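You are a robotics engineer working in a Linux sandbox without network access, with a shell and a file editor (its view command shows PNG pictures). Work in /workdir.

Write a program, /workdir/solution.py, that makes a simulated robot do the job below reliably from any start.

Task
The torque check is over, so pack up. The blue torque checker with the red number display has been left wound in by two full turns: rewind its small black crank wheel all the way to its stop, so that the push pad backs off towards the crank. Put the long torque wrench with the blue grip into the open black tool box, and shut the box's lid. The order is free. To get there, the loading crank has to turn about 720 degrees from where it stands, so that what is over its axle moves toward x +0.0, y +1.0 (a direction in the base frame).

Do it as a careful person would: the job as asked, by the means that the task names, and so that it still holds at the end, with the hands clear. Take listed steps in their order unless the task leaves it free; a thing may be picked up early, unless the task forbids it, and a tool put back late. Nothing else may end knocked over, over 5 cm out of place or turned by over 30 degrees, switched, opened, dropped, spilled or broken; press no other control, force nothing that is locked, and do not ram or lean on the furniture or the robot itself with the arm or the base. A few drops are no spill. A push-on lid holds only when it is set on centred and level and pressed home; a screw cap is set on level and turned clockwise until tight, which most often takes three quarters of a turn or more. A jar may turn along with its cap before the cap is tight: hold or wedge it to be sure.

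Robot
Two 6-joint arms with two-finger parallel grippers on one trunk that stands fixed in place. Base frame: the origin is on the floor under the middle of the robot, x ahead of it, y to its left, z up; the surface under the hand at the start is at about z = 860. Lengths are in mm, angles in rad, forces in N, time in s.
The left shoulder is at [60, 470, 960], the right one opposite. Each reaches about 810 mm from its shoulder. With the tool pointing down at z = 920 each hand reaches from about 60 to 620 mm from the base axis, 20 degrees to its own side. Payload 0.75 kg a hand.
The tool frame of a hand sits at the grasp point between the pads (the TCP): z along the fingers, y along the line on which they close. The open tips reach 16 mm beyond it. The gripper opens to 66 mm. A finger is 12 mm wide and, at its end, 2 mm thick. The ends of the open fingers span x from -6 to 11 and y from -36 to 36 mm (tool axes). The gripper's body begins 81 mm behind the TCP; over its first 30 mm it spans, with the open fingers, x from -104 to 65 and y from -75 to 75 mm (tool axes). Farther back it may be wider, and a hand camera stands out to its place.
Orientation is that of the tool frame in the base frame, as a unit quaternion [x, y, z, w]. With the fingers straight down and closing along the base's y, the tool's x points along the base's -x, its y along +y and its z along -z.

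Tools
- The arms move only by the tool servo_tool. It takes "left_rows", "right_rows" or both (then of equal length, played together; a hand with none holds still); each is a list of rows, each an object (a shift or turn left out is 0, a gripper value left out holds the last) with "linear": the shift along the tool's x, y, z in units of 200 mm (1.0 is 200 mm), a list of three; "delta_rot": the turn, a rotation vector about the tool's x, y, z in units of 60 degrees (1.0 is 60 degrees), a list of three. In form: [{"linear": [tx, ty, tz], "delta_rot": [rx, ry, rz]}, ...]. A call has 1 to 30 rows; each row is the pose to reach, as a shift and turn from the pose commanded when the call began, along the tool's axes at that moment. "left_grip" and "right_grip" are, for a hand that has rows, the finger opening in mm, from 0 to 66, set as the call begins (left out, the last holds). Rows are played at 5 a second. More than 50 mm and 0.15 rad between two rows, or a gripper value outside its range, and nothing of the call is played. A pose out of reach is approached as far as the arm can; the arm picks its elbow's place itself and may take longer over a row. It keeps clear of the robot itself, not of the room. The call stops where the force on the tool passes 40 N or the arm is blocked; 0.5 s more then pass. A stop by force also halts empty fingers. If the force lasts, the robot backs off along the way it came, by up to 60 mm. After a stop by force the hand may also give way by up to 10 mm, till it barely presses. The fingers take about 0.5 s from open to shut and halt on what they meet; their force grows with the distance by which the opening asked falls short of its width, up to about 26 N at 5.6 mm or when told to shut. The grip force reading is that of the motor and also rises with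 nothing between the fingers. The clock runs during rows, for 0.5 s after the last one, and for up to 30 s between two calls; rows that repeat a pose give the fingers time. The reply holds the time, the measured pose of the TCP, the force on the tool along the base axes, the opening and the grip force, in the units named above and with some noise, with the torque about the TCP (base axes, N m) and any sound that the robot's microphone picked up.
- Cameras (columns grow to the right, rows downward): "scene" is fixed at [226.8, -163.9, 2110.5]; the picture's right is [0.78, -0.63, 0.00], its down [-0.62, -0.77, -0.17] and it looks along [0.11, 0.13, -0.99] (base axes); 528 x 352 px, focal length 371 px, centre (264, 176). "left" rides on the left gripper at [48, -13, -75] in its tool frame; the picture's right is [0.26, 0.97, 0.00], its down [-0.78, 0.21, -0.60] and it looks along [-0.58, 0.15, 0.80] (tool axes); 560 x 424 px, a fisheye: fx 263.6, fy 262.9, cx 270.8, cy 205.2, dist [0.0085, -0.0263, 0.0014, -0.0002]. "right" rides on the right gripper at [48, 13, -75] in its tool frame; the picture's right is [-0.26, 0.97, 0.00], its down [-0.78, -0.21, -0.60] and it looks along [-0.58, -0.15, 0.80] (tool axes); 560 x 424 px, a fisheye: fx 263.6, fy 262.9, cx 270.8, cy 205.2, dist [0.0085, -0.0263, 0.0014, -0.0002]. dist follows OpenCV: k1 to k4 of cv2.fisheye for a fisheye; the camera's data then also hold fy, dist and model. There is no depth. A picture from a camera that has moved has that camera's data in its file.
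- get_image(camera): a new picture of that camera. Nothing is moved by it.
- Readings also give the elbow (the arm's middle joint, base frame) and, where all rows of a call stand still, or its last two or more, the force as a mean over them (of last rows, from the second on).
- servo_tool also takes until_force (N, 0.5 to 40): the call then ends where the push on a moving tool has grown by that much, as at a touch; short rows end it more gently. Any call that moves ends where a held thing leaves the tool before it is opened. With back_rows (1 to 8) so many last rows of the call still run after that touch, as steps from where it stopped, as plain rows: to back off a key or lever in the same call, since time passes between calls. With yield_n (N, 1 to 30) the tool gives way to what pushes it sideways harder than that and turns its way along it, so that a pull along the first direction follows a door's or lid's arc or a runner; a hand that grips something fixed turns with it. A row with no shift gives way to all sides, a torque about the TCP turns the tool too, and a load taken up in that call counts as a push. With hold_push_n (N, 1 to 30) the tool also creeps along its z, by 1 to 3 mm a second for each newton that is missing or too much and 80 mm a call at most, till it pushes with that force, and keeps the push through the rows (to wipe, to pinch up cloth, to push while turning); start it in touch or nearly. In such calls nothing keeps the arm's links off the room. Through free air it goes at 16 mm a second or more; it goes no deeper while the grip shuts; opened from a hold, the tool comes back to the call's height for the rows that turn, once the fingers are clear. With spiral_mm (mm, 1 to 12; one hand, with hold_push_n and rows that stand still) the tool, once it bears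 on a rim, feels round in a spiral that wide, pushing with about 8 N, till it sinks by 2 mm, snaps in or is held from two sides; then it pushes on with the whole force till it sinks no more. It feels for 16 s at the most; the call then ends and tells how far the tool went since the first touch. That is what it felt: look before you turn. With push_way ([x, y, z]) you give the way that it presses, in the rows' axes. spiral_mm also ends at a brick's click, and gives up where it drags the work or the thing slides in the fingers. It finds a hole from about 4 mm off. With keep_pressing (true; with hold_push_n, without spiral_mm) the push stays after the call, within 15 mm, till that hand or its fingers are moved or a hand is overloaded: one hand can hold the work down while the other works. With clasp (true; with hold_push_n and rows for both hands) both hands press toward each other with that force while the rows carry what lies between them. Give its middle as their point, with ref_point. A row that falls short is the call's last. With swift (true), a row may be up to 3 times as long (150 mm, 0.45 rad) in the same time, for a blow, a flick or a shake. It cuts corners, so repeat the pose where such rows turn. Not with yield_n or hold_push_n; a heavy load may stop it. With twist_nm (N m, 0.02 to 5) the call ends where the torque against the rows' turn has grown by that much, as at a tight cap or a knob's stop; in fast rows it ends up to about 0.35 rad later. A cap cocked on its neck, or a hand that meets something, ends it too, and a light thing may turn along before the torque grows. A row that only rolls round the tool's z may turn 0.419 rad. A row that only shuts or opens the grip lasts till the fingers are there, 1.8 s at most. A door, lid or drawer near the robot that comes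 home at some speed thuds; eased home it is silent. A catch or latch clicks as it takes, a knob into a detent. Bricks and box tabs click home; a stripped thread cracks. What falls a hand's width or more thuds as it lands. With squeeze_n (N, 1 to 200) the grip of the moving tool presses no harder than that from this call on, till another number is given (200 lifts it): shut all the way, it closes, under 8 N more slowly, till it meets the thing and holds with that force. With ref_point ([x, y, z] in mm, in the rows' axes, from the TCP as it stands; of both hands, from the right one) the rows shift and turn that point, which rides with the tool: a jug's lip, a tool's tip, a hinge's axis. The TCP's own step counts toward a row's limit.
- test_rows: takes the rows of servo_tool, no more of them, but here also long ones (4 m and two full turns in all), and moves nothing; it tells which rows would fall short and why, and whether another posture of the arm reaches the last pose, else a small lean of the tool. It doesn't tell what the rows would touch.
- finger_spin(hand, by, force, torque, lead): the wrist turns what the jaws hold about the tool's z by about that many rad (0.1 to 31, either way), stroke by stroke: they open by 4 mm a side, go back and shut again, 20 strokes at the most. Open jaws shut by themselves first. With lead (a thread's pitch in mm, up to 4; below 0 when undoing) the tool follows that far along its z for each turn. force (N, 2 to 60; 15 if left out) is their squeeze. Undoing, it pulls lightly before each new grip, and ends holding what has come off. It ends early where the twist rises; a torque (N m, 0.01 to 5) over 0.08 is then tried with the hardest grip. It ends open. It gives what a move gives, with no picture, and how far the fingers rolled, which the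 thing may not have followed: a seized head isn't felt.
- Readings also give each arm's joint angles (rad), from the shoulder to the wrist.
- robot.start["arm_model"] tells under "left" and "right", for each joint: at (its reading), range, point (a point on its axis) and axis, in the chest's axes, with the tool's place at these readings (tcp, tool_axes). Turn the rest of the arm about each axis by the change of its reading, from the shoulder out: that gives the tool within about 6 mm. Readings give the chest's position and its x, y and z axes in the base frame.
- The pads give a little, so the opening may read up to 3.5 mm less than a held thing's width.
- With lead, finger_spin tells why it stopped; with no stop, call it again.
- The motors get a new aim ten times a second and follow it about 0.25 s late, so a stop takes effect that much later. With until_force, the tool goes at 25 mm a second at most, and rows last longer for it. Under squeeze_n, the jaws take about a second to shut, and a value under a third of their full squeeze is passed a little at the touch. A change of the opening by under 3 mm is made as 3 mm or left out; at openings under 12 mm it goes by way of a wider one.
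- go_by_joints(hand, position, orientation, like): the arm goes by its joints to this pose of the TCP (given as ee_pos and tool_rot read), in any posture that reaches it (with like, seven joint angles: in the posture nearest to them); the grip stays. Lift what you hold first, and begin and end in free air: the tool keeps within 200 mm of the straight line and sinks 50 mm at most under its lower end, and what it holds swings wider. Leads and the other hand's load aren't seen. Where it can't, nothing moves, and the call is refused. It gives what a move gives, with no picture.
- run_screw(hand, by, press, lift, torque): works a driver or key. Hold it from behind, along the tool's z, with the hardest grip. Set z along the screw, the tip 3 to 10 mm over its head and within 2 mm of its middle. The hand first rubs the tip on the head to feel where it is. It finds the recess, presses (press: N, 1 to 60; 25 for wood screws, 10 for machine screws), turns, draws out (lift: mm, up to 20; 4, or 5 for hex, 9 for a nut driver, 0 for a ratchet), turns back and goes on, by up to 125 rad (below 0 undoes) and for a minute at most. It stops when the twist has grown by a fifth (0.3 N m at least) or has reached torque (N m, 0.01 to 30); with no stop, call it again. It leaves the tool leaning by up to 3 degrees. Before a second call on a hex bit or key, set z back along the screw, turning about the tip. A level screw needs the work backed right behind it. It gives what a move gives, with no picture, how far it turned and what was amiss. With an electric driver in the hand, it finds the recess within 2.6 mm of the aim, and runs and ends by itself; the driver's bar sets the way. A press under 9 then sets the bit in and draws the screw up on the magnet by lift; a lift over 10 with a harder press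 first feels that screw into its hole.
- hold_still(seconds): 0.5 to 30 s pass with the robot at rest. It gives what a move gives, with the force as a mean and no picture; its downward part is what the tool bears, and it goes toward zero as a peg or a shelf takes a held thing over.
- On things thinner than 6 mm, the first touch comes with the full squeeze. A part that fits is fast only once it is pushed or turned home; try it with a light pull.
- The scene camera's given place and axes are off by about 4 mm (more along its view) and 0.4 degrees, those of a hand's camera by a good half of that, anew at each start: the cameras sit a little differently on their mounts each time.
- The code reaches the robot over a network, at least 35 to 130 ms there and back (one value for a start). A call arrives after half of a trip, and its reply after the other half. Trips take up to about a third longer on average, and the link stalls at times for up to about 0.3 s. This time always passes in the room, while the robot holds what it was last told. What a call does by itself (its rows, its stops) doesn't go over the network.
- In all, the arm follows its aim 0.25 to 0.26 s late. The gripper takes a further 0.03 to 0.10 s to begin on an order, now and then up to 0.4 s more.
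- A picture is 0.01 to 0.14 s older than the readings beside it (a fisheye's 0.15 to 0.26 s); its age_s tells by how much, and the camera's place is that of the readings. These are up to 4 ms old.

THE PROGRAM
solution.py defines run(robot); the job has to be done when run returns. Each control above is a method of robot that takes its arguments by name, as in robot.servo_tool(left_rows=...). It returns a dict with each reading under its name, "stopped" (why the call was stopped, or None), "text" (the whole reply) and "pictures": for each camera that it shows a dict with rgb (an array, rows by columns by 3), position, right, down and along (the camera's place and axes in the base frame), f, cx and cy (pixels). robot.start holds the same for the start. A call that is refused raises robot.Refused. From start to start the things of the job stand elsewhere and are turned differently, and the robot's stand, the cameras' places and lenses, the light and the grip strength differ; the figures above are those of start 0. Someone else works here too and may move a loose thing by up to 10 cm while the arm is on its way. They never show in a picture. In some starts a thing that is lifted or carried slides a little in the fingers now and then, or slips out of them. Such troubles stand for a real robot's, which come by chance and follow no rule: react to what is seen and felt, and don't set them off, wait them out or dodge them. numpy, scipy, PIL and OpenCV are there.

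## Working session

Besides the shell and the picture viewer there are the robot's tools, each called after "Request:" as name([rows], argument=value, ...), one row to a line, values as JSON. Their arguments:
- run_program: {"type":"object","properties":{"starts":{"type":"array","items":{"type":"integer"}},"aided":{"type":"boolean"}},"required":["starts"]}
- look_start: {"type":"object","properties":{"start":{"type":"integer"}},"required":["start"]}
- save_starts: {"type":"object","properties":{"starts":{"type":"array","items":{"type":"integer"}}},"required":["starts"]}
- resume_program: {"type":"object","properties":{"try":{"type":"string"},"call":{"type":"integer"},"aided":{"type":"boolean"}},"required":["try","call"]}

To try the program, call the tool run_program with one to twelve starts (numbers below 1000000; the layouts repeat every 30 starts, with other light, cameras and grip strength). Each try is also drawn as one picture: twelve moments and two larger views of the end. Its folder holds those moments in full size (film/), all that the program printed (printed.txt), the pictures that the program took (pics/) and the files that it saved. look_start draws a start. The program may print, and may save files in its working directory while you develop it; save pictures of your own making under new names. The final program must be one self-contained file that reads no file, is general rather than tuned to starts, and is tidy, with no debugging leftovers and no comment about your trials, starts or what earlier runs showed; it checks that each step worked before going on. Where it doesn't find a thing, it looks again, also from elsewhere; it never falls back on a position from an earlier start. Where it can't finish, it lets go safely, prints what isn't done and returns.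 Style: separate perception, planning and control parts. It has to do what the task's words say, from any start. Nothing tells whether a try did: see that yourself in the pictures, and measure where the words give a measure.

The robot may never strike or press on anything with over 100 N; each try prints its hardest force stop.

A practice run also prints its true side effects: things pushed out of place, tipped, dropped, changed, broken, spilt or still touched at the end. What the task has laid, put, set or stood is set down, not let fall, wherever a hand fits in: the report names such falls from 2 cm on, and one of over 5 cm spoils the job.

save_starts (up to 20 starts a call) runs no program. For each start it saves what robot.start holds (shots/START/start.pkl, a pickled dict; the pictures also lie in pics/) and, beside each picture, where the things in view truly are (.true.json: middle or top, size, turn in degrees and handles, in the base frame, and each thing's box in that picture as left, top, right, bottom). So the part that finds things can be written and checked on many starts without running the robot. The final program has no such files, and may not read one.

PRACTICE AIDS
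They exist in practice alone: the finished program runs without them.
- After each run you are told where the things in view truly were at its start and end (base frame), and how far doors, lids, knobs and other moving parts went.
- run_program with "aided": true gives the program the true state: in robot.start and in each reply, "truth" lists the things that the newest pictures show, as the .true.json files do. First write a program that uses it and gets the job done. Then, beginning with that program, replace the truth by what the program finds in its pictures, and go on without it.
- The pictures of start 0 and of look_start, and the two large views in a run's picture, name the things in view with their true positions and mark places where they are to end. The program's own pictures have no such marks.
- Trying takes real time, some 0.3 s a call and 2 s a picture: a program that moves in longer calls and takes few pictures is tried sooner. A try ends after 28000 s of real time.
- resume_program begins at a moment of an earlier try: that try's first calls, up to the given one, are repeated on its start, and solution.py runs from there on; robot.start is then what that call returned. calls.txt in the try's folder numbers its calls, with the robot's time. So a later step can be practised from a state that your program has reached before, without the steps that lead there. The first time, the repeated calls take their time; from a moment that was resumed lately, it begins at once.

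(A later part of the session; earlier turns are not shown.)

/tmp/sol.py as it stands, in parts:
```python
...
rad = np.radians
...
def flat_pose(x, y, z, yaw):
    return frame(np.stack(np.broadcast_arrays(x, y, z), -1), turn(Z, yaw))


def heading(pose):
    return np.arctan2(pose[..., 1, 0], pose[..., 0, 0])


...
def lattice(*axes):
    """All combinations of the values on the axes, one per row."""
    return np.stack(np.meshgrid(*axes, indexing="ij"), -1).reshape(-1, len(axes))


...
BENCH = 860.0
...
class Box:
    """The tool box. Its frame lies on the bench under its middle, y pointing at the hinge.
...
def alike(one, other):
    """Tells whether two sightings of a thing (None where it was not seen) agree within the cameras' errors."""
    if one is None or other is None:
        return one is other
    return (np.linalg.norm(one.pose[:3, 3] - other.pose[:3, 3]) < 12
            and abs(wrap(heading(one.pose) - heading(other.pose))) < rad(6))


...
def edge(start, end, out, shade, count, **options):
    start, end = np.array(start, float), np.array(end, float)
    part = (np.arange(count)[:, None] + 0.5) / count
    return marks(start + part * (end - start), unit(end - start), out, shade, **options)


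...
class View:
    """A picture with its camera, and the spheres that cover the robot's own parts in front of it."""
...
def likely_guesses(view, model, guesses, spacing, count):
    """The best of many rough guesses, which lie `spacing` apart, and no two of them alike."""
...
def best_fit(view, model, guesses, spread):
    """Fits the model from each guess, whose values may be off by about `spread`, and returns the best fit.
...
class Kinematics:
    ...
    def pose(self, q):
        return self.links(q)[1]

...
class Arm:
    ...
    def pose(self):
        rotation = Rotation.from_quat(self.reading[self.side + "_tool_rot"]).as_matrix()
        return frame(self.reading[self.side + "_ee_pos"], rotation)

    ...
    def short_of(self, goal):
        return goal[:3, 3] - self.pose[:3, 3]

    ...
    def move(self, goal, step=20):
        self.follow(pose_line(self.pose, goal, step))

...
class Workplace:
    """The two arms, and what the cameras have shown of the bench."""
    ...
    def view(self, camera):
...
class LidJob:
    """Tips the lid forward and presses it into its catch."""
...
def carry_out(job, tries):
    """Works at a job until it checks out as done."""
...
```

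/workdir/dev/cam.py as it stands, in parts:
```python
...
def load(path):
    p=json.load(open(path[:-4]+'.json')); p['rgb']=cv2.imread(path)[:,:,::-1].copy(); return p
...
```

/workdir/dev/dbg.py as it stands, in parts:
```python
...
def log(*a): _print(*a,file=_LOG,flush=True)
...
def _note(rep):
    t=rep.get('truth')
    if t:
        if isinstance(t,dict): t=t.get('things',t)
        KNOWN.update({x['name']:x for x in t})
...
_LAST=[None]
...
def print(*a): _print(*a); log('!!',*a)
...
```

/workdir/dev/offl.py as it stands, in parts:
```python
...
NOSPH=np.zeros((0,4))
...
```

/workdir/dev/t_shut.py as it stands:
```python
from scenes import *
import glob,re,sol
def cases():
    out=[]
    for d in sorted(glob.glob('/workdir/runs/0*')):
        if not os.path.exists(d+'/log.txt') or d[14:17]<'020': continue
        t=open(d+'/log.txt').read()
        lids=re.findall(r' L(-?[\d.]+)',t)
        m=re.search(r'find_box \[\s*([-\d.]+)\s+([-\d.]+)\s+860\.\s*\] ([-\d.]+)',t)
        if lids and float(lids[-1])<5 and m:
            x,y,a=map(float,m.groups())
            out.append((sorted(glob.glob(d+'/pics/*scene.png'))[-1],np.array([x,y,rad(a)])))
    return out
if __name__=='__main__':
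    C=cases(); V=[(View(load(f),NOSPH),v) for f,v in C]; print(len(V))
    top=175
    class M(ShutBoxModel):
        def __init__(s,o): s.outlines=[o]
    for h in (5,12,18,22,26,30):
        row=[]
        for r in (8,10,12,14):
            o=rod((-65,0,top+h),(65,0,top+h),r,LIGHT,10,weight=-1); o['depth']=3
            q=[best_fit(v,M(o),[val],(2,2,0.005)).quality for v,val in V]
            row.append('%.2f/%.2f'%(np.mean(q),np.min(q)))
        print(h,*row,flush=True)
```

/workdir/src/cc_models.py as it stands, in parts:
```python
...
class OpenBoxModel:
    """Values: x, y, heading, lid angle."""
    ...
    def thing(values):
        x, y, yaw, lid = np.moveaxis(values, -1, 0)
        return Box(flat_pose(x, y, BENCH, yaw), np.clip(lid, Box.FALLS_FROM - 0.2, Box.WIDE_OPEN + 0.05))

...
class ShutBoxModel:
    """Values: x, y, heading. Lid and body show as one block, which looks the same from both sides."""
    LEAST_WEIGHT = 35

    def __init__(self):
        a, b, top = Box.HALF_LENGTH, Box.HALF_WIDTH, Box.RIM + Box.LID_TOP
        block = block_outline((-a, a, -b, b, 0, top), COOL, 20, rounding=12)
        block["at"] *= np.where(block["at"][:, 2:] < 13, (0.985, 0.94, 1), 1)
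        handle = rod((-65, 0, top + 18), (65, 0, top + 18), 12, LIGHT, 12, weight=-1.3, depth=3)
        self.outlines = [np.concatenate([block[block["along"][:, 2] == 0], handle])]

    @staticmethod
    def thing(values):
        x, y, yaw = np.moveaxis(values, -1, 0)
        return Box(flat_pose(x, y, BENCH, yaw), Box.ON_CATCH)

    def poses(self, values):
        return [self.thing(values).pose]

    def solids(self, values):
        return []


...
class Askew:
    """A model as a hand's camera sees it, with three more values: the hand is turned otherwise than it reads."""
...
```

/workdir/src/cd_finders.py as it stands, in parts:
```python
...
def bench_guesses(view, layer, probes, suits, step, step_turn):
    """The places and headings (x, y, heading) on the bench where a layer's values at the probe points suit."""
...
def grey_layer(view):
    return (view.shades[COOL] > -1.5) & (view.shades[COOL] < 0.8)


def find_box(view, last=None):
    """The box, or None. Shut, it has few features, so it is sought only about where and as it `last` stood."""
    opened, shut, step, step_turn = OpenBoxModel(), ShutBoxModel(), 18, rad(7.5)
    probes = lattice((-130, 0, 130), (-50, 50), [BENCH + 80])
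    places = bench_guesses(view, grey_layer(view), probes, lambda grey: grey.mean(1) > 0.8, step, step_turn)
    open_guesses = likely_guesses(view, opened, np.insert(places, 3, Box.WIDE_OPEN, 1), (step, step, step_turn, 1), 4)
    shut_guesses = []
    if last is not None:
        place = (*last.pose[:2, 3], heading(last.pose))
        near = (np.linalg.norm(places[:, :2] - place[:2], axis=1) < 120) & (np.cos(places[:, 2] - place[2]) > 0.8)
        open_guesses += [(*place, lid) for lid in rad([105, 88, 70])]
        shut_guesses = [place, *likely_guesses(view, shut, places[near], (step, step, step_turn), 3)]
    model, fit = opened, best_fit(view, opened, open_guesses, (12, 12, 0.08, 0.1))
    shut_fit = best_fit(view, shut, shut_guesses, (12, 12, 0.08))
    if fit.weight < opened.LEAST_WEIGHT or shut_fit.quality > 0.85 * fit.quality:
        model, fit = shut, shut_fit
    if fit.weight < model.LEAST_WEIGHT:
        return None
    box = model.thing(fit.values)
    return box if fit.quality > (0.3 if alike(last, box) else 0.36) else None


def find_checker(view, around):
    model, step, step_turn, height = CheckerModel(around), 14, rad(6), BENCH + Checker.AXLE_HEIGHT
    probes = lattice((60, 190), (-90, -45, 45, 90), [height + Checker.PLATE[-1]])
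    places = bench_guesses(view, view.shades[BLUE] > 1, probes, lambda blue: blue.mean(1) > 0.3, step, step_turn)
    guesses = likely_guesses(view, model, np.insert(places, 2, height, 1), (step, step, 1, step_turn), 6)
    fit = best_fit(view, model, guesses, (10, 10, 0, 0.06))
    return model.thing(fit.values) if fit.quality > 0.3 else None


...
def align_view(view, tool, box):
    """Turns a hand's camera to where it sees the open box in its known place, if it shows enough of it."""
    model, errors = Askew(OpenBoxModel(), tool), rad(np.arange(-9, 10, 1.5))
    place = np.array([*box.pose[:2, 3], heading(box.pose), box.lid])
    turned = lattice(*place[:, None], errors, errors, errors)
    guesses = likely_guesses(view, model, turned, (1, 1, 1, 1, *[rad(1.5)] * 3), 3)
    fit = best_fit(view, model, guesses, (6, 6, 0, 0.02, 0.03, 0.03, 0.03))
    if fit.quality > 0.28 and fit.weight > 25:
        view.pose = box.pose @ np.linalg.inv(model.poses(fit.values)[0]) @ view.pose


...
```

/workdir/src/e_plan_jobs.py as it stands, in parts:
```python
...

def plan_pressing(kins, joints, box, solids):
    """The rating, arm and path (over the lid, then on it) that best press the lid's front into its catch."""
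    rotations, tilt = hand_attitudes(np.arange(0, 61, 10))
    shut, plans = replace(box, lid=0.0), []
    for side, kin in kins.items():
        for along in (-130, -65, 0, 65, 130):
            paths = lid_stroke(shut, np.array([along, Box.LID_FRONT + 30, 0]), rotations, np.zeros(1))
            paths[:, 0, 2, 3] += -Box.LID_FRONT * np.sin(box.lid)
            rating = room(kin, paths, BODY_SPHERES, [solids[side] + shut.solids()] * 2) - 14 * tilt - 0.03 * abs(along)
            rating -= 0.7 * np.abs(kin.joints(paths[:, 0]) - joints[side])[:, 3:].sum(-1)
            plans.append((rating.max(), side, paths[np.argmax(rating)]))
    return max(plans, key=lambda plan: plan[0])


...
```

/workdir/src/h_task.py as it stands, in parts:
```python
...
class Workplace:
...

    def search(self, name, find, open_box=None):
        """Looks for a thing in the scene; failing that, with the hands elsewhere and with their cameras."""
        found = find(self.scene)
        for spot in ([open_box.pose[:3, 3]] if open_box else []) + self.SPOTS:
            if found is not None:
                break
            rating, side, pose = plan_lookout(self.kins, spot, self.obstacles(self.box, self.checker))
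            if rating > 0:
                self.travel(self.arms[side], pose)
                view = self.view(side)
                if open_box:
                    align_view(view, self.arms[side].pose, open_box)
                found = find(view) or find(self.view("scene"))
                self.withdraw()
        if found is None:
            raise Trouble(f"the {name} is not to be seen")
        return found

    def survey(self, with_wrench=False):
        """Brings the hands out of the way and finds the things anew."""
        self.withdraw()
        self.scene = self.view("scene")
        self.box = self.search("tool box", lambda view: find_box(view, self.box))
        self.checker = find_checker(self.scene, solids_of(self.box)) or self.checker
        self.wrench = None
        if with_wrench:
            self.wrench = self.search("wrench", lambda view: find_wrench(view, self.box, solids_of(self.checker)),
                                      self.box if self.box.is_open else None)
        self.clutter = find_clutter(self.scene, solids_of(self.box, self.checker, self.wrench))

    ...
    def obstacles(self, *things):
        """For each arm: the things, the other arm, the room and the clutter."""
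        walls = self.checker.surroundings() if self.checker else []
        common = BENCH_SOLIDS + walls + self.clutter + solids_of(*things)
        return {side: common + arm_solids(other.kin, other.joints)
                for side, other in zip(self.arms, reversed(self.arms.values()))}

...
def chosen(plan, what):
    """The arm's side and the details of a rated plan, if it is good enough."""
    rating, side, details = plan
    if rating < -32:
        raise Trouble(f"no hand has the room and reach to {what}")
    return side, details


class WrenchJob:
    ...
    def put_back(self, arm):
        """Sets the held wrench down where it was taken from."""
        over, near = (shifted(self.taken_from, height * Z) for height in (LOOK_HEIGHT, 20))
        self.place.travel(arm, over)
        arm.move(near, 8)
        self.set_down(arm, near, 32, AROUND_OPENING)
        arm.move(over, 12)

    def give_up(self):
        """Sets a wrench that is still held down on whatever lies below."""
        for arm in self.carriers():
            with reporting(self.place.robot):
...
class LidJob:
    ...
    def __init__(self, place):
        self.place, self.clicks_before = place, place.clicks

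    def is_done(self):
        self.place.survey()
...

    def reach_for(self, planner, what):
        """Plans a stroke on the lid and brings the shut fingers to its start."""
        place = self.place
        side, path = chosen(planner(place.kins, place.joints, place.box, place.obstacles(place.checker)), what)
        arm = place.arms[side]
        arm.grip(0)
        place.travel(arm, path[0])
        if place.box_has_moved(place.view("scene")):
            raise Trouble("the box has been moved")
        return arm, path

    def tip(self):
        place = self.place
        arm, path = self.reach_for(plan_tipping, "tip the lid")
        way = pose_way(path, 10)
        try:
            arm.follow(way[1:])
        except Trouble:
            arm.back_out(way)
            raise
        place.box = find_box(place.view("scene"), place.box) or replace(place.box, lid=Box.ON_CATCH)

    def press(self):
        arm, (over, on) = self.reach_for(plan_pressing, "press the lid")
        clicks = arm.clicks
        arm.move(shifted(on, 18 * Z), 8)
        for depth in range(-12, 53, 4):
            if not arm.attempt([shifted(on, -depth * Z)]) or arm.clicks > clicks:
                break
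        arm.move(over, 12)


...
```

```bash
cd /workdir; grep -n -B3 -A12 'held thing left' runs/043_start154/log.txt | cut -c1-230 | head -40; grep -n ' C-' runs/043_start154/log.txt | cut -c1-200 | head; grep -n -B8 -A3 -m1 ' C-[1-9]' runs/043_start154/log.txt | cut -c1-200
```

```text
76-93 r regrip>pinch>touch_down 1 [ 449.8 -344.7  877.3] o26.1 F [-9 -4 15] e2.14  W[469, -350, 873] -180/0 p0 B[440, 9] 91 L105.0
77-94 r pinch>touch_down>relax 1 [ 450.  -343.7  877.7] o26.7 F [ 1  1 -2] e2.14  W[469, -350, 873] -180/0 p0 B[440, 9] 91 L105.0
78-96 r regrip>pinch>grip 4 [ 450.3 -344.2  877.7] o15.4 F [2 2 0] e2.14  W[470, -347, 873] -180/0 p0 B[440, 9] 91 L105.0
79:99 r lift>move 10 [ 451.6 -344.6  997.2] o0.0 F [2 0 1] e1.97  W[465, -339, 873] 177/0 p0 B[440, 9] 91 L105.0 heard: thud stopped in row 10 (right hand): the held thing left the tool; the commanded pose is now th
80:!! Trouble: the right arm was stopped: stopped in row 10 (right hand): the held thing left the tool; the commanded pose is now the measured one
81-102 r withdraw>travel>travel 14 [ 298.9 -471.  1162.8] o0.0 F [ 2  2 -9] e1.39  W[465, -339, 873] 177/0 p0 B[440, 9] 91 L105.0
82-  # find_box [451.3  12.2 860. ] 90.9 lid 106 w151 q0.59  w87 q0.25 
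83-  # find_checker [585.1 274.5 915. ] -0.2  w250 q0.65 
84-  # find_wrench [ 473.7 -337.7  873. ] 177.3  w82 q0.60  w0 q0.00 
85-  # plan_pick 11 right z[-0.64  0.07 -0.76] x[ 0.8  0.1 -0.6]
86-112 r take>approach>grip 4 [ 297.1 -471.2 1166.1] o49.9 F [ 4  1 -1] e1.38  W[465, -339, 873] 177/0 p0 B[440, 9] 91 L105.0
87-115 r approach>travel>travel 13 [ 469.3 -337.1  988. ] o49.9 F [2 1 8] e1.84  W[465, -339, 873] 177/0 p0 B[440, 9] 91 L105.0
88-  # find_box [451.3  12.2 860. ] 90.9 lid 106 w151 q0.59  w87 q0.24 
89-  # find_wrench [ 471.9 -337.8  873. ] 177.5  w57 q0.50  w0 q0.00 
90-120 r approach>settle>move 4 [ 466.9 -335.1  931.6] o49.9 F [2 1 7] e1.95  W[465, -339, 873] 177/0 p0 B[440, 9] 91 L105.0
91-  # find_box [451.4  12.2 860. ] 90.9 lid 106 w151 q0.59  w87 q0.24 
92-  # find_wrench [ 475.  -338.3  873. ] 177.8  w43 q0.44  w0 q0.00 
222:358 l stroke>settle>move 7 [526.7 245.1 965.5] o0.0 F [-15   2   5] e1.40  C-21.6 peg[-20.8   0.3   3.8]
223:359 l stroke>settle>move 1 [530.4 244.8 965.5] o0.0 F [-20   0   6] e1.38  C-22.2 peg[-21.7   4.3   3.7]
224:360 l stroke>settle>move 1 [530.6 244.6 965.5] o0.0 F [13 -7 17] e1.39  C-22.7 peg[-21.2   4.6   4. ]
214-  # find_box [450.1  11.5 860. ] 90.8 lid 2 w111 q0.32  w87 q0.49 
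215-  # find_checker [585.1 274.7 915. ] -0.3  w250 q0.65 
216-  # plan_cranking 16 left [45. 90.]
217-343 l sight>grip 4 [ 295.4  471.1 1160.6] o66.1 F [ 5 -1  1] e1.39  W[443, 1, 877] -90/0 p0 B[440, 9] 91 L-0.0
218-347 l sight>travel>travel 14 [ 542.6  338.9 1011. ] o66.1 F [-16  -1  -2] e1.26  C0.0 peg[30.3 -5.7 88.1]
219-  # sight_crank [577.9 272.1 915.3] a2 true [570.0, 270.0, 915.0] w178 q0.65 [577.94 272.11 915.29  -0.    -0.08   0.1    0.04]
220-353 l stroke>grip 4 [ 545.6  338.9 1011.6] o0.0 F [1 0 4] e1.26  C0.0 peg[34.3 -5.3 87.7]
221-356 l stroke>travel>travel 13 [ 518.   297.9 1007.5] o0.0 F [19  0  0] e1.39  C0.0 peg[-21.    1.1  61. ]
222:358 l stroke>settle>move 7 [526.7 245.1 965.5] o0.0 F [-15   2   5] e1.40  C-21.6 peg[-20.8   0.3   3.8]
223-359 l stroke>settle>move 1 [530.4 244.8 965.5] o0.0 F [-20   0   6] e1.38  C-22.2 peg[-21.7   4.3   3.7]
224-360 l stroke>settle>move 1 [530.6 244.6 965.5] o0.0 F [13 -7 17] e1.39  C-22.7 peg[-21.2   4.6   4. ]
225-361 l stroke>drive 3 [530.6 265.8 969.7] o0.0 F [11 -6 11] e1.40  C7.1 peg[-19.7   5.4   7.2]
```

```bash
cd /workdir; cp -r src old/src_v043; grep -n 'def plan_lookout' -A22 src/d_planning.py; cat dev/t_blank.py | head -30; cat dev/x_views.py | head -40; cat mk.sh; cat dev/none.py; sed -n 120,132p runs/043_start161/calls.txt | cut -c1-150
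```

```text
194:def plan_lookout(kins, spot, solids):
195-    """The rating, arm and tool pose from which a hand's camera looks down at a spot most steeply."""
196-    rotations, tilt = hand_attitudes(np.arange(0, 76, 15))
197-    gazes = rotations @ CAMERA_GAZE
198-    poses, plans = frame(spot - 370 * gazes - rotations @ CAMERA_PLACE, rotations), []
199-    for side, kin in kins.items():
200-        rating = room(kin, poses[:, None], hand_spheres(WIDEST_OPENING, tips=True), [solids[side]])
201-        rating -= 60 * (1 + gazes[:, 2]) + 3 * tilt
202-        plans.append((rating.max(), side, poses[np.argmax(rating)]))
203-    return max(plans, key=lambda plan: plan[0])
from offl import *
st=start(3); p=dict(st['pictures']['scene']); box=Box(flat_pose(329,70,BENCH,rad(-90)),rad(105)); wr=Wrench(flat_pose(400,-204,873,0))
for col in ((0,0,0),(200,160,90),(255,255,255),(30,60,140),(60,60,60)):
    p['rgb']=np.zeros_like(st['pictures']['scene']['rgb'])+np.uint8(col); v=View(p,robot_spheres(st))
    q=dict(st['pictures']['right']); q['rgb']=np.zeros_like(q['rgb'])+np.uint8(col); h=View(q,np.zeros((1,4)))
    tool=frame(st['right_ee_pos'],POINTING_DOWN)
    for name,f in dict(box=lambda:find_box(v),box2=lambda:find_box(v,box),ch=lambda:find_checker(v,[]),wr=lambda:find_wrench(v,box,[]),wr2=lambda:find_wrench(v,box,[],wr),cl=lambda:len(find_clutter(v,[])),fs=lambda:len(free_slides(v,wr)),
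        al=lambda:align_view(h,tool,box),sc=lambda:sight_crank(h,tool,Checker(flat_pose(470,-470,915,0)),[]),sl=lambda:sight_lying_wrench(h,wr,COOL),dr=lambda:held_wrench_droop(h,h,Wrench(tool)),hs=lambda:held_wrench_slide(v,wr,[]),hb=lambda:find_box(h),hw=lambda:find_wrench(h,box,[]),hc=lambda:find_checker(h,[])).items():
        try: print(name,f(),end=' | ')
        except Exception as e: print(name,'EXC',repr(e)[:80],end=' | ')
    print()
def run(robot):
    L=Arm(robot,'left'); th=truth(robot.start)
    piv=np.array(th['loading crank']['pivot']); ch=Checker(frame(piv)); sol=ch.solids()+ch.surroundings()
    for off,lean,pitch in [((-43,50,110),35,10),((-43,35,85),35,10),((-43,0,100),0,10),((-90,0,70),0,35),((-100,40,30),20,45),((-20,0,130),10,-5),((-60,90,50),55,15),((-40,120,110),10,25),((20,60,130),25,0)]:
        L.travel(frame(piv+off,turn(X,-rad(lean))@turn(Y,-rad(pitch))@POINTING_DOWN),hand_spheres(66,True),sol)
        L.grip(66,200,2); robot.get_image(camera='left')
#!/bin/bash
# usage: mk.sh [experiment files...]   builds /tmp/sol.py and solution.py
cd /workdir; cat $(LC_ALL=C ls src/*.py) > /tmp/sol.py
if [ $# -gt 0 ]; then cat /tmp/sol.py dev/dbg.py "$@" > solution.py; fi

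120 263.5 s servo_tool
121 264.2 s servo_tool
122 265.0 s servo_tool
123 265.8 s servo_tool
124 266.5 s servo_tool
125 270.9 s servo_tool
126 277.2 s servo_tool
127 277.3 s get_image
128 282.2 s servo_tool
129 288.9 s servo_tool
130 288.9 s get_image
131 293.7 s servo_tool
132 294.9 s servo_tool
```

```bash
cd /workdir; python - <<'E'
import re
def sub(f,a,b):
    t=open(f).read(); assert t.count(a)==1,(f,a,t.count(a)); open(f,'w').write(t.replace(a,b))
sub('src/cc_models.py','''    """Values: x, y, heading. Lid and body show as one block, which looks the same from both sides."""''',
 '''    """Values: as for the open box. Lid and body show as one block, which looks the same from both sides."""''')
sub('src/cc_models.py','''        x, y, yaw = np.moveaxis(values, -1, 0)
        return Box(flat_pose(x, y, BENCH, yaw), Box.ON_CATCH)''','''        x, y, yaw, _ = np.moveaxis(values, -1, 0)
        return Box(flat_pose(x, y, BENCH, yaw), Box.ON_CATCH)''')
t=open('src/cd_finders.py').read()
a=t.index('def find_box('); b=t.index('def find_checker(')
t=t[:a]+'''def box_values(box):
    return np.array([*box.pose[:2, 3], heading(box.pose), box.lid])


def fit_shut_box(view, last, guesses, spacing):
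    """The shut box has few features, so only a clear sighting moves it from where it `last` stood."""
    model, place = ShutBoxModel(), box_values(last)
    near = (np.linalg.norm(guesses[:, :2] - place[:2], axis=1) < 120) & (np.cos(guesses[:, 2] - place[2]) > 0.8)
    stayed = best_fit(view, model, [place], (5, 5, 0.025, 0))
    moved = best_fit(view, model, [place, *likely_guesses(view, model, guesses[near], spacing, 3)], (12, 12, 0.08, 0))
    return moved if moved.quality > max(0.42, stayed.quality + 0.05) else stayed


def find_box(view, last=None):
    """The box, or None. It is sought shut only once it is known where it `last` stood."""
    model, step, step_turn = OpenBoxModel(), 18, rad(7.5)
    probes, spacing = lattice((-130, 0, 130), (-50, 50), [BENCH + 80]), (step, step, step_turn, 1)
    places = bench_guesses(view, grey_layer(view), probes, lambda grey: grey.mean(1) > 0.8, step, step_turn)
    guesses = np.insert(places, 3, Box.WIDE_OPEN, 1)
    known = [(*box_values(last)[:3], lid) for lid in rad([105, 88, 70])] if last else []
    fit = best_fit(view, model, likely_guesses(view, model, guesses, spacing, 4) + known, (12, 12, 0.08, 0.1))
    if last:
        shut_fit = fit_shut_box(view, last, guesses, spacing)
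        if fit.weight < model.LEAST_WEIGHT or shut_fit.quality > 0.85 * fit.quality:
            model, fit = ShutBoxModel, shut_fit
    if fit.weight < model.LEAST_WEIGHT:
        return None
    box = model.thing(fit.values)
    return box if fit.quality > (0.28 if alike(last, box) else 0.36) else None


'''+t[b:]
open('src/cd_finders.py','w').write(t)
sub('src/cd_finders.py','''    """Turns a hand's camera to where it sees the open box in its known place, if it shows enough of it."""
    model, errors = Askew(OpenBoxModel(), tool), rad(np.arange(-9, 10, 1.5))
    place = np.array([*box.pose[:2, 3], heading(box.pose), box.lid])
    turned = lattice(*place[:, None], errors, errors, errors)
''','''    """Turns a hand's camera to where it sees the box in its known place, if it shows enough of it."""
    model, errors = Askew(OpenBoxModel() if box.is_open else ShutBoxModel(), tool), rad(np.arange(-9, 10, 1.5))
    turned = lattice(*box_values(box)[:, None], errors, errors, errors)
''')
sub('src/h_task.py','''    def search(self, name, find, open_box=None):''','''    def search(self, name, find, landmark=None):''')
sub('src/h_task.py','''([open_box.pose[:3, 3]] if open_box else [])''','''([landmark.pose[:3, 3]] if landmark else [])''')
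sub('src/h_task.py','''                if open_box:
                    align_view(view, self.arms[side].pose, open_box)''','''                if landmark:
                    align_view(view, self.arms[side].pose, landmark)''')
sub('src/h_task.py','''lambda view: find_box(view, self.box))''','''lambda view: find_box(view, self.box), self.box)''')
sub('src/h_task.py','''                                      self.box if self.box.is_open else None)''','''                                      self.box)''')
sub('src/h_task.py','''        self.place, self.clicks_before = place, place.clicks
''','''        self.place, self.clicks_before = place, place.clicks
        self.inset = 30
''')
sub('src/h_task.py','''    def reach_for(self, planner, what):''','''    def reach_for(self, what, planner, *details):''')
sub('src/h_task.py','''        side, path = chosen(planner(place.kins, place.joints, place.box, place.obstacles(place.checker)), what)
''','''        plan = planner(place.kins, place.joints, place.box, place.obstacles(place.checker), *details)
        side, path = chosen(plan, what)
''')
sub('src/h_task.py','''self.reach_for(plan_tipping, "tip the lid")''','''self.reach_for("tip the lid", plan_tipping)''')
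sub('src/h_task.py','''        arm, (over, on) = self.reach_for(plan_pressing, "press the lid")
''','''        """Presses near the lid's front edge. After a miss the next press goes farther in, else farther out."""
        arm, (over, on) = self.reach_for("press the lid", plan_pressing, self.inset)
''')
sub('src/h_task.py','''                break
        arm.move(over, 12)


class CrankJob''','''                break
        self.inset += 35 if arm.short_of(on)[2] > 30 else -12
        arm.move(over, 12)


class CrankJob''')
sub('src/e_plan_jobs.py','''def plan_pressing(kins, joints, box, solids):
    """The rating, arm and path (over the lid, then on it) that best press the lid's front into its catch."""''','''def plan_pressing(kins, joints, box, solids, inset):
    """The rating, arm and path (over the lid, then on it) that best press the lid `inset` from its front edge."""''')
sub('src/e_plan_jobs.py','Box.LID_FRONT + 30, 0]), rotations, np.zeros(1))','Box.LID_FRONT + inset, 0]), rotations, np.zeros(1))')
E
./mk.sh dev/none.py; python dev/t_lint.py; cd dev; cat > t_shut4.py <<'E'
from offl import *
from t_shut import cases
import sys,sol
def fb(f,last):
    fits=[]; bf=sol.best_fit
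    sol.best_fit=lambda *a:(fits.append(bf(*a)),fits[-1])[1]
    r=sol.find_box(View(load(f),NOSPH),last); sol.best_fit=bf
    return r,'o%.2f s%.2f m%.2f'%tuple(x.quality for x in fits)
C=cases(); k=int(sys.argv[1]); rng=np.random.default_rng(k)
for f,v in C[k::2]:
    s=int(f.split('start')[1].split('/')[0]); last=Box(flat_pose(v[0],v[1],BENCH,v[2]),rad(105))
    a=rng.uniform(0,6.3); d=rng.uniform(40,100); off=Box(flat_pose(v[0]+d*np.cos(a),v[1]+d*np.sin(a),BENCH,v[2]+rng.uniform(-.2,.2)),rad(105))
    out=[]
    for g,l,want in ((f,last,False),(f[:-13]+'000_scene.png',last,True),(f,off,False)):
        r,q=fb(g,l)
        ok=r is not None and r.is_open==want and np.linalg.norm(r.pose[:2,3]-v[:2])<12
        out.append(('ok  ' if ok else 'NONE' if r is None else 'BAD(%.0f,%d)'%(np.linalg.norm(r.pose[:2,3]-v[:2]),r.is_open))+' '+q)
    print('%2d'%(s%30),f[14:26],' | '.join(out),flush=True)
E
(OMP_NUM_THREADS=1 python t_shut4.py 0 > /tmp/s0.txt &  OMP_NUM_THREADS=1 python t_shut4.py 1 > /tmp/s1.txt; wait); sort -n /tmp/s0.txt /tmp/s1.txt | grep 'NONE\|BAD\|^11'; cat /tmp/s0.txt /tmp/s1.txt | wc -l
```

```text
unused: ['_', '__init__', 'run']
unused local solids {'values'}
unused local solids {'values'}
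 5 038_start65/ ok   o0.16 s0.42 m0.42 | ok   o0.57 s0.08 m0.21 | BAD(24,0) o0.20 s0.38 m0.42
 8 038_start98/ ok   o0.25 s0.41 m0.41 | ok   o0.50 s0.07 m0.35 | NONE o0.22 s-0.00 m0.41
11 032_start41/ ok   o0.37 s0.42 m0.42 | ok   o0.56 s0.19 m0.27 | NONE o0.30 s-0.02 m0.42
11 033_start71/ ok   o0.15 s0.35 m0.35 | ok   o0.51 s0.15 m0.24 | NONE o0.12 s0.09 m0.35
11 036_start131 ok   o0.26 s0.40 m0.39 | ok   o0.46 s0.21 m0.29 | NONE o0.18 s-0.07 m0.39
11 036_start41/ ok   o0.31 s0.42 m0.42 | ok   o0.56 s0.19 m0.27 | NONE o0.26 s-0.02 m0.42
11 043_start161 ok   o0.18 s0.32 m0.36 | ok   o0.43 s0.08 m0.30 | NONE o0.18 s0.03 m0.28
73
```

```bash
cd /workdir; python - <<'E'
import re
R=[[],[]]
for l in open('/tmp/s0.txt').readlines()+open('/tmp/s1.txt').readlines():
    q=re.findall(r'o(-?[\d.]+) s(-?[\d.]+) m(-?[\d.]+)',l)
    for i in (0,1):
        o,s,m=map(float,q[i]); R[i].append((round(s/max(o,.01),2),o,s,l[:15]))
print('shut',sorted(R[0])[:6]); print('open',sorted(R[1])[-6:]); print(sorted(r[1] for r in R[1])[:8], sorted(r[1] for r in R[0])[-8:])
E
```

```text
shut [(1.14, 0.37, 0.42, '11 032_start41/'), (1.35, 0.31, 0.42, '11 036_start41/'), (1.42, 0.31, 0.44, ' 4 036_start94/'), (1.44, 0.34, 0.49, '17 037_start77/'), (1.45, 0.33, 0.48, ' 5 031_start5/p'), (1.5, 0.28, 0.42, ' 4 032_start34/')]
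open [(0.39, 0.71, 0.28, '19 033_start49/'), (0.4, 0.55, 0.22, ' 2 036_start122'), (0.46, 0.46, 0.21, '11 036_start131'), (0.46, 0.5, 0.23, '10 037_start70/'), (0.46, 0.57, 0.26, ' 2 043_start152'), (0.48, 0.52, 0.25, ' 4 032_start34/')]
[0.43, 0.46, 0.5, 0.5, 0.51, 0.52, 0.52, 0.53] [0.31, 0.32, 0.33, 0.34, 0.35, 0.35, 0.35, 0.37]
```

```bash
cd /workdir; sed -i 's/shut_fit.quality > 0.85 \* fit.quality/shut_fit.quality > 0.75 * fit.quality/' src/cd_finders.py; cat > dev/x_shut.py <<'E'
_fb=find_box
def find_box(view,last=None):
    r=_fb(view,last)
    return None if (r is not None and not r.is_open and not view.fisheye) else r
_al=align_view
def align_view(view,tool,box):
    del _LAST[:]; _al(view,tool,box); log('  # align',*['w%.0f q%.2f %s'%(f.weight,f.quality,np.array2string(f.values,precision=2)) for f in _LAST])
def run(robot):
    _note(robot.start); place=Workplace(robot)
    print(carry_out(LidJob(place),7))
E
./mk.sh dev/x_shut.py; for s in 161 150 154; do grep -n 'back_out\|plan_tipping' runs/043_start$s/log.txt | cut -c1-60; grep get_image runs/043_start$s/calls.txt | sed -n 1,30p | tr '\n' ';' | sed 's/ s get_image//g'; echo; done
```

```text
94:186 r lay_in_box>back_out 41 [ 325.   119.7 1095.2] o30.4
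101:  # plan_tipping 15 left [[64.0, 120.0, 1112.0], [274.0,
1 0.1;4 13.8;9 34.0;11 42.9;14 57.5;19 77.0;21 82.5;22 86.6;69 139.1;71 141.8;77 154.2;94 194.2;95 200.5;99 218.7;101 227.1;103 236.1;106 247.4;127 277.3;130 288.9;151 318.2;154 329.2;175 359.2;179 371.7;200 401.9;204 414.2;225 444.3;229 456.8;250 486.5;253 500.1;254 501.9;
75:101 r lay_in_box>back_out 17 [ 461.2 -219.  1068.5] o30.2
82:  # plan_tipping 10 left [[412.0, 49.0, 1111.0], [354.0, 
1 0.1;4 11.9;6 17.9;7 22.1;55 74.3;57 77.0;59 82.2;72 104.7;73 111.2;76 122.7;78 130.6;80 138.7;83 149.2;90 160.8;93 171.0;106 197.5;122 227.5;138 257.0;151 282.6;163 307.7;179 337.5;195 366.9;210 395.5;222 420.5;
187:248 r lay_in_box>back_out 28 [ 453.2   12.1 1065.3] o30.
194:  # plan_tipping 15 left [[209.0, 13.0, 1115.0], [396.0,
1 0.1;4 11.4;6 17.0;7 21.5;74 95.7;77 102.6;80 115.2;82 120.3;83 124.2;160 208.9;162 211.6;165 222.8;181 256.6;182 263.9;186 282.2;188 291.3;191 302.3;195 317.6;203 335.8;206 346.8;222 374.1;241 408.3;257 439.5;270 467.2;282 492.9;298 524.7;314 555.6;333 590.1;345 614.8;
```

Request:
resume_program(try="runs/043_start161", call=93, aided=true)

```text
start 161: the program ran to its end; ended at 308 s after 29 calls; force stops 0; side effects: none; picture: runs/044_start161/film.png
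truly, at the start (base frame, mm): loading crank middle [458.0, 420.0, 919.0], turned to 720.0 degrees (shut 0.0, open 1080.0); torque wrench middle [399.0, -293.0, 873.0], turned 100.0 degrees; tool box middle [319.0, 112.0, 921.0], turned 89.0 degrees; tool box lid middle [144.0, 114.0, 1077.0], turned to 105.0 degrees (shut 0.0, open 105.0); torque checker push pad middle [574.0, 420.0, 919.0], slid to -0.0 (shut 0.0, open 26.0); red rag middle [403.0, -701.0, 861.0], its own corners [[274.0, -638.0, 861.0], [336.0, -825.0, 862.0], [525.0, -763.0, 861.0], [463.0, -576.0, 861.0]], 100% lying open
truly, at the end (base frame, mm): loading crank middle [458.0, 420.0, 919.0], turned to 720.0 degrees (shut 0.0, open 1080.0); tool box middle [319.0, 112.0, 922.0], turned 89.0 degrees; tool box lid middle [320.0, 112.0, 1027.0], turned to -0.0 degrees (shut 0.0, open 105.0); tool battery middle [500.0, -308.0, 892.0], turned -90.0 degrees; torque checker push pad middle [574.0, 420.0, 919.0], slid to -0.0 (shut 0.0, open 26.0); red rag middle [403.0, -701.0, 861.0], its own corners [[274.0, -638.0, 861.0], [336.0, -825.0, 862.0], [525.0, -763.0, 861.0], [463.0, -576.0, 861.0]], 100% lying open
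truly, parts that move: loading crank turns from 0 (shut) to 1080 (open) degrees: 720 at the start, 720 to 720 on the way, 720 at the end; tool box lid turns from 0 (shut) to 105 (open) degrees: 105 at the start, -0 to 105 on the way, -0 at the end; torque checker push pad slides from 0 (shut) to 26 (open) mm: -0 at the start, -0 to -0 on the way, -0 at the end; battery charger power switch turns from 0 (shut) to 90 (open) degrees: 0 at the start, 0 to 0 on the way, 0 at the end; thirty millimetre black bolt drawer slides from 0 (shut) to 126 (open) mm: 0 at the start, 0 to 0 on the way, 0 at the end; twelve millimetre black bolt drawer slides from 0 (shut) to 126 (open) mm: 0 at the start, 0 to 0 on the way, 0 at the end; twelve millimetre brass bolt drawer slides from 0 (shut) to 126 (open) mm: 0 at the start, 0 to 0 on the way, 0 at the end; thirty millimetre stainless bolt drawer slides from 0 (shut) to 126 (open) mm: 0 at the start, 0 to 0 on the way, 0 at the end
True
```

Request:
resume_program(try="runs/043_start150", call=71, aided=true)

```text
start 150: the program ran to its end; ended at 231 s after 37 calls; force stops 0; side effects: none; picture: runs/045_start150/film.png
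truly, at the start (base frame, mm): loading crank middle [458.0, 370.0, 919.0], turned to 720.0 degrees (shut 0.0, open 1080.0); torque wrench middle [414.0, -419.0, 873.0], turned 0.0 degrees; tool box middle [447.0, -216.0, 921.0], turned -18.0 degrees; tool box lid middle [502.0, -50.0, 1077.0], turned to 105.0 degrees (shut 0.0, open 105.0); tool battery middle [500.0, -559.0, 892.0], turned -90.0 degrees; torque checker push pad middle [574.0, 370.0, 919.0], slid to -0.0 (shut 0.0, open 26.0); red rag middle [403.0, -751.0, 861.0], its own corners [[274.0, -688.0, 861.0], [336.0, -875.0, 862.0], [525.0, -813.0, 861.0], [463.0, -626.0, 861.0]], 100% lying open
truly, at the end (base frame, mm): loading crank middle [458.0, 370.0, 919.0], turned to 720.0 degrees (shut 0.0, open 1080.0); tool box middle [447.0, -216.0, 922.0], turned -18.0 degrees; tool box lid middle [447.0, -217.0, 1027.0], turned to -0.0 degrees (shut 0.0, open 105.0); tool battery middle [500.0, -559.0, 892.0], turned -90.0 degrees; torque checker push pad middle [574.0, 370.0, 919.0], slid to -0.0 (shut 0.0, open 26.0); red rag middle [403.0, -751.0, 861.0], its own corners [[274.0, -688.0, 861.0], [336.0, -875.0, 862.0], [525.0, -813.0, 861.0], [463.0, -626.0, 861.0]], 100% lying open
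truly, parts that move: loading crank turns from 0 (shut) to 1080 (open) degrees: 720 at the start, 720 to 720 on the way, 720 at the end; tool box lid turns from 0 (shut) to 105 (open) degrees: 105 at the start, -0 to 105 on the way, -0 at the end; torque checker push pad slides from 0 (shut) to 26 (open) mm: -0 at the start, -0 to -0 on the way, -0 at the end; thirty millimetre black bolt drawer slides from 0 (shut) to 126 (open) mm: 0 at the start, 0 to 0 on the way, 0 at the end; twelve millimetre black bolt drawer slides from 0 (shut) to 126 (open) mm: 0 at the start, 0 to 0 on the way, 0 at the end; thirty-five millimetre black bolt drawer slides from 0 (shut) to 126 (open) mm: 0 at the start, 0 to 0 on the way, 0 at the end; sixteen millimetre black bolt drawer slides from 0 (shut) to 126 (open) mm: 0 at the start, 0 to 0 on the way, 0 at the end; twelve millimetre brass bolt drawer slides from 0 (shut) to 126 (open) mm: 0 at the start, 0 to 0 on the way, 0 at the end
True
```

```bash
cd /workdir; grep -v find_checker runs/044_start161/log.txt | cut -c1-190; grep -v find_checker runs/045_start150/log.txt | cut -c1-190
```

```text
  # find_box [323.6 118.4 860. ] 89.7 lid 106 w124 q0.44 
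  # plan_tipping 15 left [[64.0, 120.0, 1112.0], [274.0, 119.0, 1147.0]] z[ 0.3 -0.  -1. ]
201 l tip>reach_for>grip 4 [ 292.7  470.  1161.9] o0.0 F [-2 -1 -2] e1.40  W[322, 113, 877] 91/0 p0 B[319, 112] 89 L105.0
211 l reach_for>travel>travel 42 [  65.7  119.3 1106.7] o0.0 F [-1 -1  8] e1.24  W[322, 113, 877] 91/0 p0 B[319, 112] 89 L105.0
  # find_box [323.3 118.4 860. ] 89.6 lid 106 w124 q0.44  w87 q0.19  w87 q0.36 
220 l tip 26 [ 273.6  117.  1143.7] o0.0 F [ -8  15 -10] e0.92  W[322, 113, 877] 91/0 p0 B[319, 112] 89 L2.3
  # find_box [318.8 118.1 860. ] 89.7 lid 2 w122 q0.17  w84 q0.32  w87 q0.36 
229 l withdraw>travel>travel 28 [ 288.9  469.  1163.6] o0.0 F [11  0 10] e1.41  W[322, 113, 877] 91/0 p0 B[319, 112] 89 L2.3
  # find_box [319.  117.9 860. ] 89.6 lid 2 w137 q0.19  w87 q0.32  w87 q0.37 
242 l search>travel>travel 44 [ 359.   117.3 1135.2] o0.0 F [ -9  16 -10] e0.97  W[322, 113, 877] 91/0 p0 B[319, 112] 89 L2.3
  # align w38 q0.45 [323.47 116.6    1.56   0.04   0.07  -0.03  -0.01]
  # find_box [323.6 118.3 860. ] 89.7 lid 2 w65 q0.30  w39 q0.46  w39 q0.46 
255 l withdraw>travel>travel 44 [ 290.1  469.3 1164. ] o0.0 F [11 -2  9] e1.40  W[322, 113, 877] 91/0 p0 B[319, 112] 89 L2.3
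  # plan_pressing 26 left [[397.0, 183.0, 1090.0], [397.0, 183.0, 1052.0]] z[ 0.  0. -1.]
257 l press>reach_for>grip 4 [ 289.2  469.3 1164. ] o0.0 F [11 -2  9] e1.40  W[322, 113, 877] 91/0 p0 B[319, 112] 89 L2.3
263 l reach_for>travel>travel 29 [ 399.   183.6 1087.1] o0.0 F [-15  14 -10] e0.84  W[322, 113, 877] 91/0 p0 B[319, 112] 89 L2.3
  # find_box [319.2 117.1 860. ] 89.5 lid 2 w124 q0.18  w64 q0.29  w97 q0.28 
268 l press>move 8 [ 398.7  180.5 1060.3] o0.0 F [ 16 -12  14] e0.93  W[322, 113, 877] 91/0 p0 B[319, 112] 89 L1.7
269 l press 3 [ 396.6  181.7 1061.7] o0.0 F [ 18 -15  10] e0.96  W[322, 113, 877] 91/0 p0 B[319, 112] 89 L2.2
270 l press 1 [ 396.8  182.2 1061.1] o0.0 F [ 16 -14  12] e0.98  W[322, 113, 877] 91/0 p0 B[319, 112] 89 L2.0
271 l press 2 [ 396.8  183.1 1054.9] o0.0 F [ 7 -8 20] e1.00  W[322, 113, 877] 91/0 p0 B[319, 112] 89 L-0.0 heard: click
274 l press>move 13 [ 397.4  182.6 1087.1] o0.0 F [-17  14 -13] e0.84  W[322, 113, 877] 91/0 p0 B[319, 112] 89 L-0.0
280 l withdraw>travel>travel 29 [ 289.3  468.5 1163.4] o0.0 F [11 -1  9] e1.41  W[322, 113, 877] 91/0 p0 B[319, 112] 89 L-0.0
  # find_box [322.4 117.7 860. ] 89.4 lid 2 w151 q0.19  w87 q0.32  w87 q0.35 
294 l search>travel>travel 44 [ 358.8  117.6 1135.1] o0.0 F [ -9  16 -10] e0.97  W[322, 113, 877] 91/0 p0 B[319, 112] 89 L-0.0
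  # align w38 q0.47 [324.88 126.3    1.56   0.04   0.02  -0.01  -0.03]
  # find_box [323.6 118.4 860. ] 89.7 lid 2 w60 q0.35  w39 q0.49  w39 q0.49 
308 l withdraw>travel>travel 43 [ 290.1  468.9 1163.6] o0.0 F [12  0  8] e1.40  W[322, 113, 877] 91/0 p0 B[319, 112] 89 L-0.0
!! True
  # find_box [ 445.3 -216.7  860. ] -18.8 lid 105 w151 q0.67 
  # plan_tipping 10 left [[412.0, 49.0, 1111.0], [354.0, -122.0, 1136.0]] z[ 0.2 -1.  -0.3]
112 l tip>reach_for>grip 4 [ 300.2  470.3 1157.8] o0.0 F [ 0  0 -1] e1.39  W[446, -217, 877] -19/0 p0 B[447, -216] -18 L105.0
116 l reach_for>travel>travel 16 [ 411.5   49.  1103.7] o0.0 F [1 0 6] e1.51  W[446, -217, 877] -19/0 p0 B[447, -216] -18 L105.0
117 l travel>settle>move 1 [ 410.9   47.9 1103.5] o0.0 F [-4  3 -5] e1.51  W[446, -217, 877] -19/0 p0 B[447, -216] -18 L105.0
118 l travel>settle>move 1 [ 411.    47.6 1108.1] o0.0 F [  0  -1 -10] e1.50  W[446, -217, 877] -19/0 p0 B[447, -216] -18 L105.0
  # find_box [ 445.2 -216.5  860. ] -18.8 lid 105 w151 q0.67  w87 q0.30  w87 q0.36 
126 l tip 24 [ 354.8 -122.1 1132.9] o0.0 F [-11  18  -3] e1.01  W[446, -217, 877] -19/0 p0 B[447, -216] -18 L2.2
  # find_box [ 445.9 -213.8  860. ] -19.1 lid 2 w145 q0.23  w84 q0.55  w84 q0.55 
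134 l withdraw>travel>travel 26 [ 295.4  469.5 1161.6] o0.0 F [12 -1 11] e1.39  W[446, -217, 877] -19/0 p0 B[447, -216] -18 L2.2
  # find_box [ 445.5 -214.   860. ] -18.9 lid 2 w109 q0.29  w87 q0.55  w87 q0.55 
146 r search>travel>travel 40 [ 474.3 -215.6 1139.7] o30.2 F [-15 -12 -11] e0.97  W[446, -217, 877] -19/0 p0 B[447, -216] -18 L2.2
  # align w58 q0.43 [ 446.96 -209.48   -0.33    0.04   -0.01   -0.1     0.02]
  # find_box [ 446.5 -217.1  860. ] -18.9 lid 2 w59 q0.16  w52 q0.44  w52 q0.43 
160 r withdraw>travel>travel 43 [ 290.  -468.5 1164.8] o30.2 F [11  1 10] e1.40  W[446, -217, 877] -19/0 p0 B[447, -216] -18 L2.2
161 r travel>settle>move 1 [ 293.  -468.8 1161.8] o30.2 F [-10   0 -11] e1.40  W[446, -217, 877] -19/0 p0 B[447, -216] -18 L2.2
  # plan_pressing 28 right [[423.0, -286.0, 1090.0], [423.0, -286.0, 1052.0]] z[ 0.  0. -1.]
166 r press>reach_for>grip 4 [ 295.  -469.3 1162. ] o0.0 F [-5 -1 -3] e1.40  W[446, -217, 877] -19/0 p0 B[447, -216] -18 L2.2
169 r reach_for>travel>travel 15 [ 419.8 -283.7 1088.2] o0.0 F [-16  -9  -8] e1.07  W[446, -217, 877] -19/0 p0 B[447, -216] -18 L2.2
  # find_box [ 445.4 -214.4  860. ] -18.5 lid 2 w97 q0.23  w67 q0.50  w67 q0.50 
173 r press>move 4 [ 420.6 -284.  1065.8] o0.0 F [11  6  7] e1.14  W[446, -217, 877] -19/0 p0 B[447, -216] -18 L2.2
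174 r press 1 [ 420.4 -284.  1062.9] o0.0 F [18 10  8] e1.16  W[446, -217, 877] -19/0 p0 B[447, -216] -18 L2.1
175 r press 1 [ 419.8 -284.2 1061.3] o0.0 F [14  7  8] e1.18  W[446, -217, 877] -19/0 p0 B[447, -216] -18 L1.8
176 r press 1 [ 419.9 -285.  1055.5] o0.0 F [ 4  2 13] e1.20  W[446, -217, 877] -19/0 p0 B[447, -216] -18 L-0.0 heard: click
177 r press>move 6 [ 419.6 -284.9 1088.9] o0.0 F [-16  -9 -11] e1.06  W[446, -217, 877] -19/0 p0 B[447, -216] -18 L-0.0
181 r withdraw>travel>travel 15 [ 294.1 -466.8 1162.3] o0.0 F [11  0 10] e1.40  W[446, -217, 877] -19/0 p0 B[447, -216] -18 L-0.0
  # find_box [ 444.  -215.9  860. ] -19.2 lid 2 w109 q0.26  w87 q0.53  w87 q0.54 
193 r search>travel>travel 40 [ 477.7 -213.6 1138. ] o0.0 F [-14 -13 -11] e0.95  W[446, -217, 877] -19/0 p0 B[447, -216] -18 L-0.0
  # align w31 q0.44 [ 450.03 -212.79   -0.33    0.04   -0.02   -0.06    0.07]
  # find_box None w32 q0.26  w25 q0.56  w30 q0.50 
  # find_box [ 443.2 -218.6  860. ] -18.7 lid 2 w132 q0.18  w49 q0.49  w49 q0.50 
207 r withdraw>travel>travel 42 [ 293.1 -467.1 1163.5] o0.0 F [12  1  9] e1.39  W[446, -217, 877] -19/0 p0 B[447, -216] -18 L-0.0
217 r search>travel>travel 44 [ 462.1 -347.6 1140. ] o0.0 F [-10  -4  -5] e1.31  W[446, -217, 877] -19/0 p0 B[447, -216] -18 L-0.0
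  # align w41 q0.50 [ 431.56 -219.58   -0.33    0.04    0.05   -0.08   -0.02]
  # find_box [ 446.8 -217.3  860. ] -19.1 lid 2 w47 q0.22  w72 q0.34  w72 q0.34 
231 r withdraw>travel>travel 44 [ 292.1 -468.4 1162.7] o0.0 F [12  1 10] e1.40  W[446, -217, 877] -19/0 p0 B[447, -216] -18 L-0.0
!! True
```

```bash
cd /workdir; ./mk.sh dev/none.py
```

```text
(no output)
```

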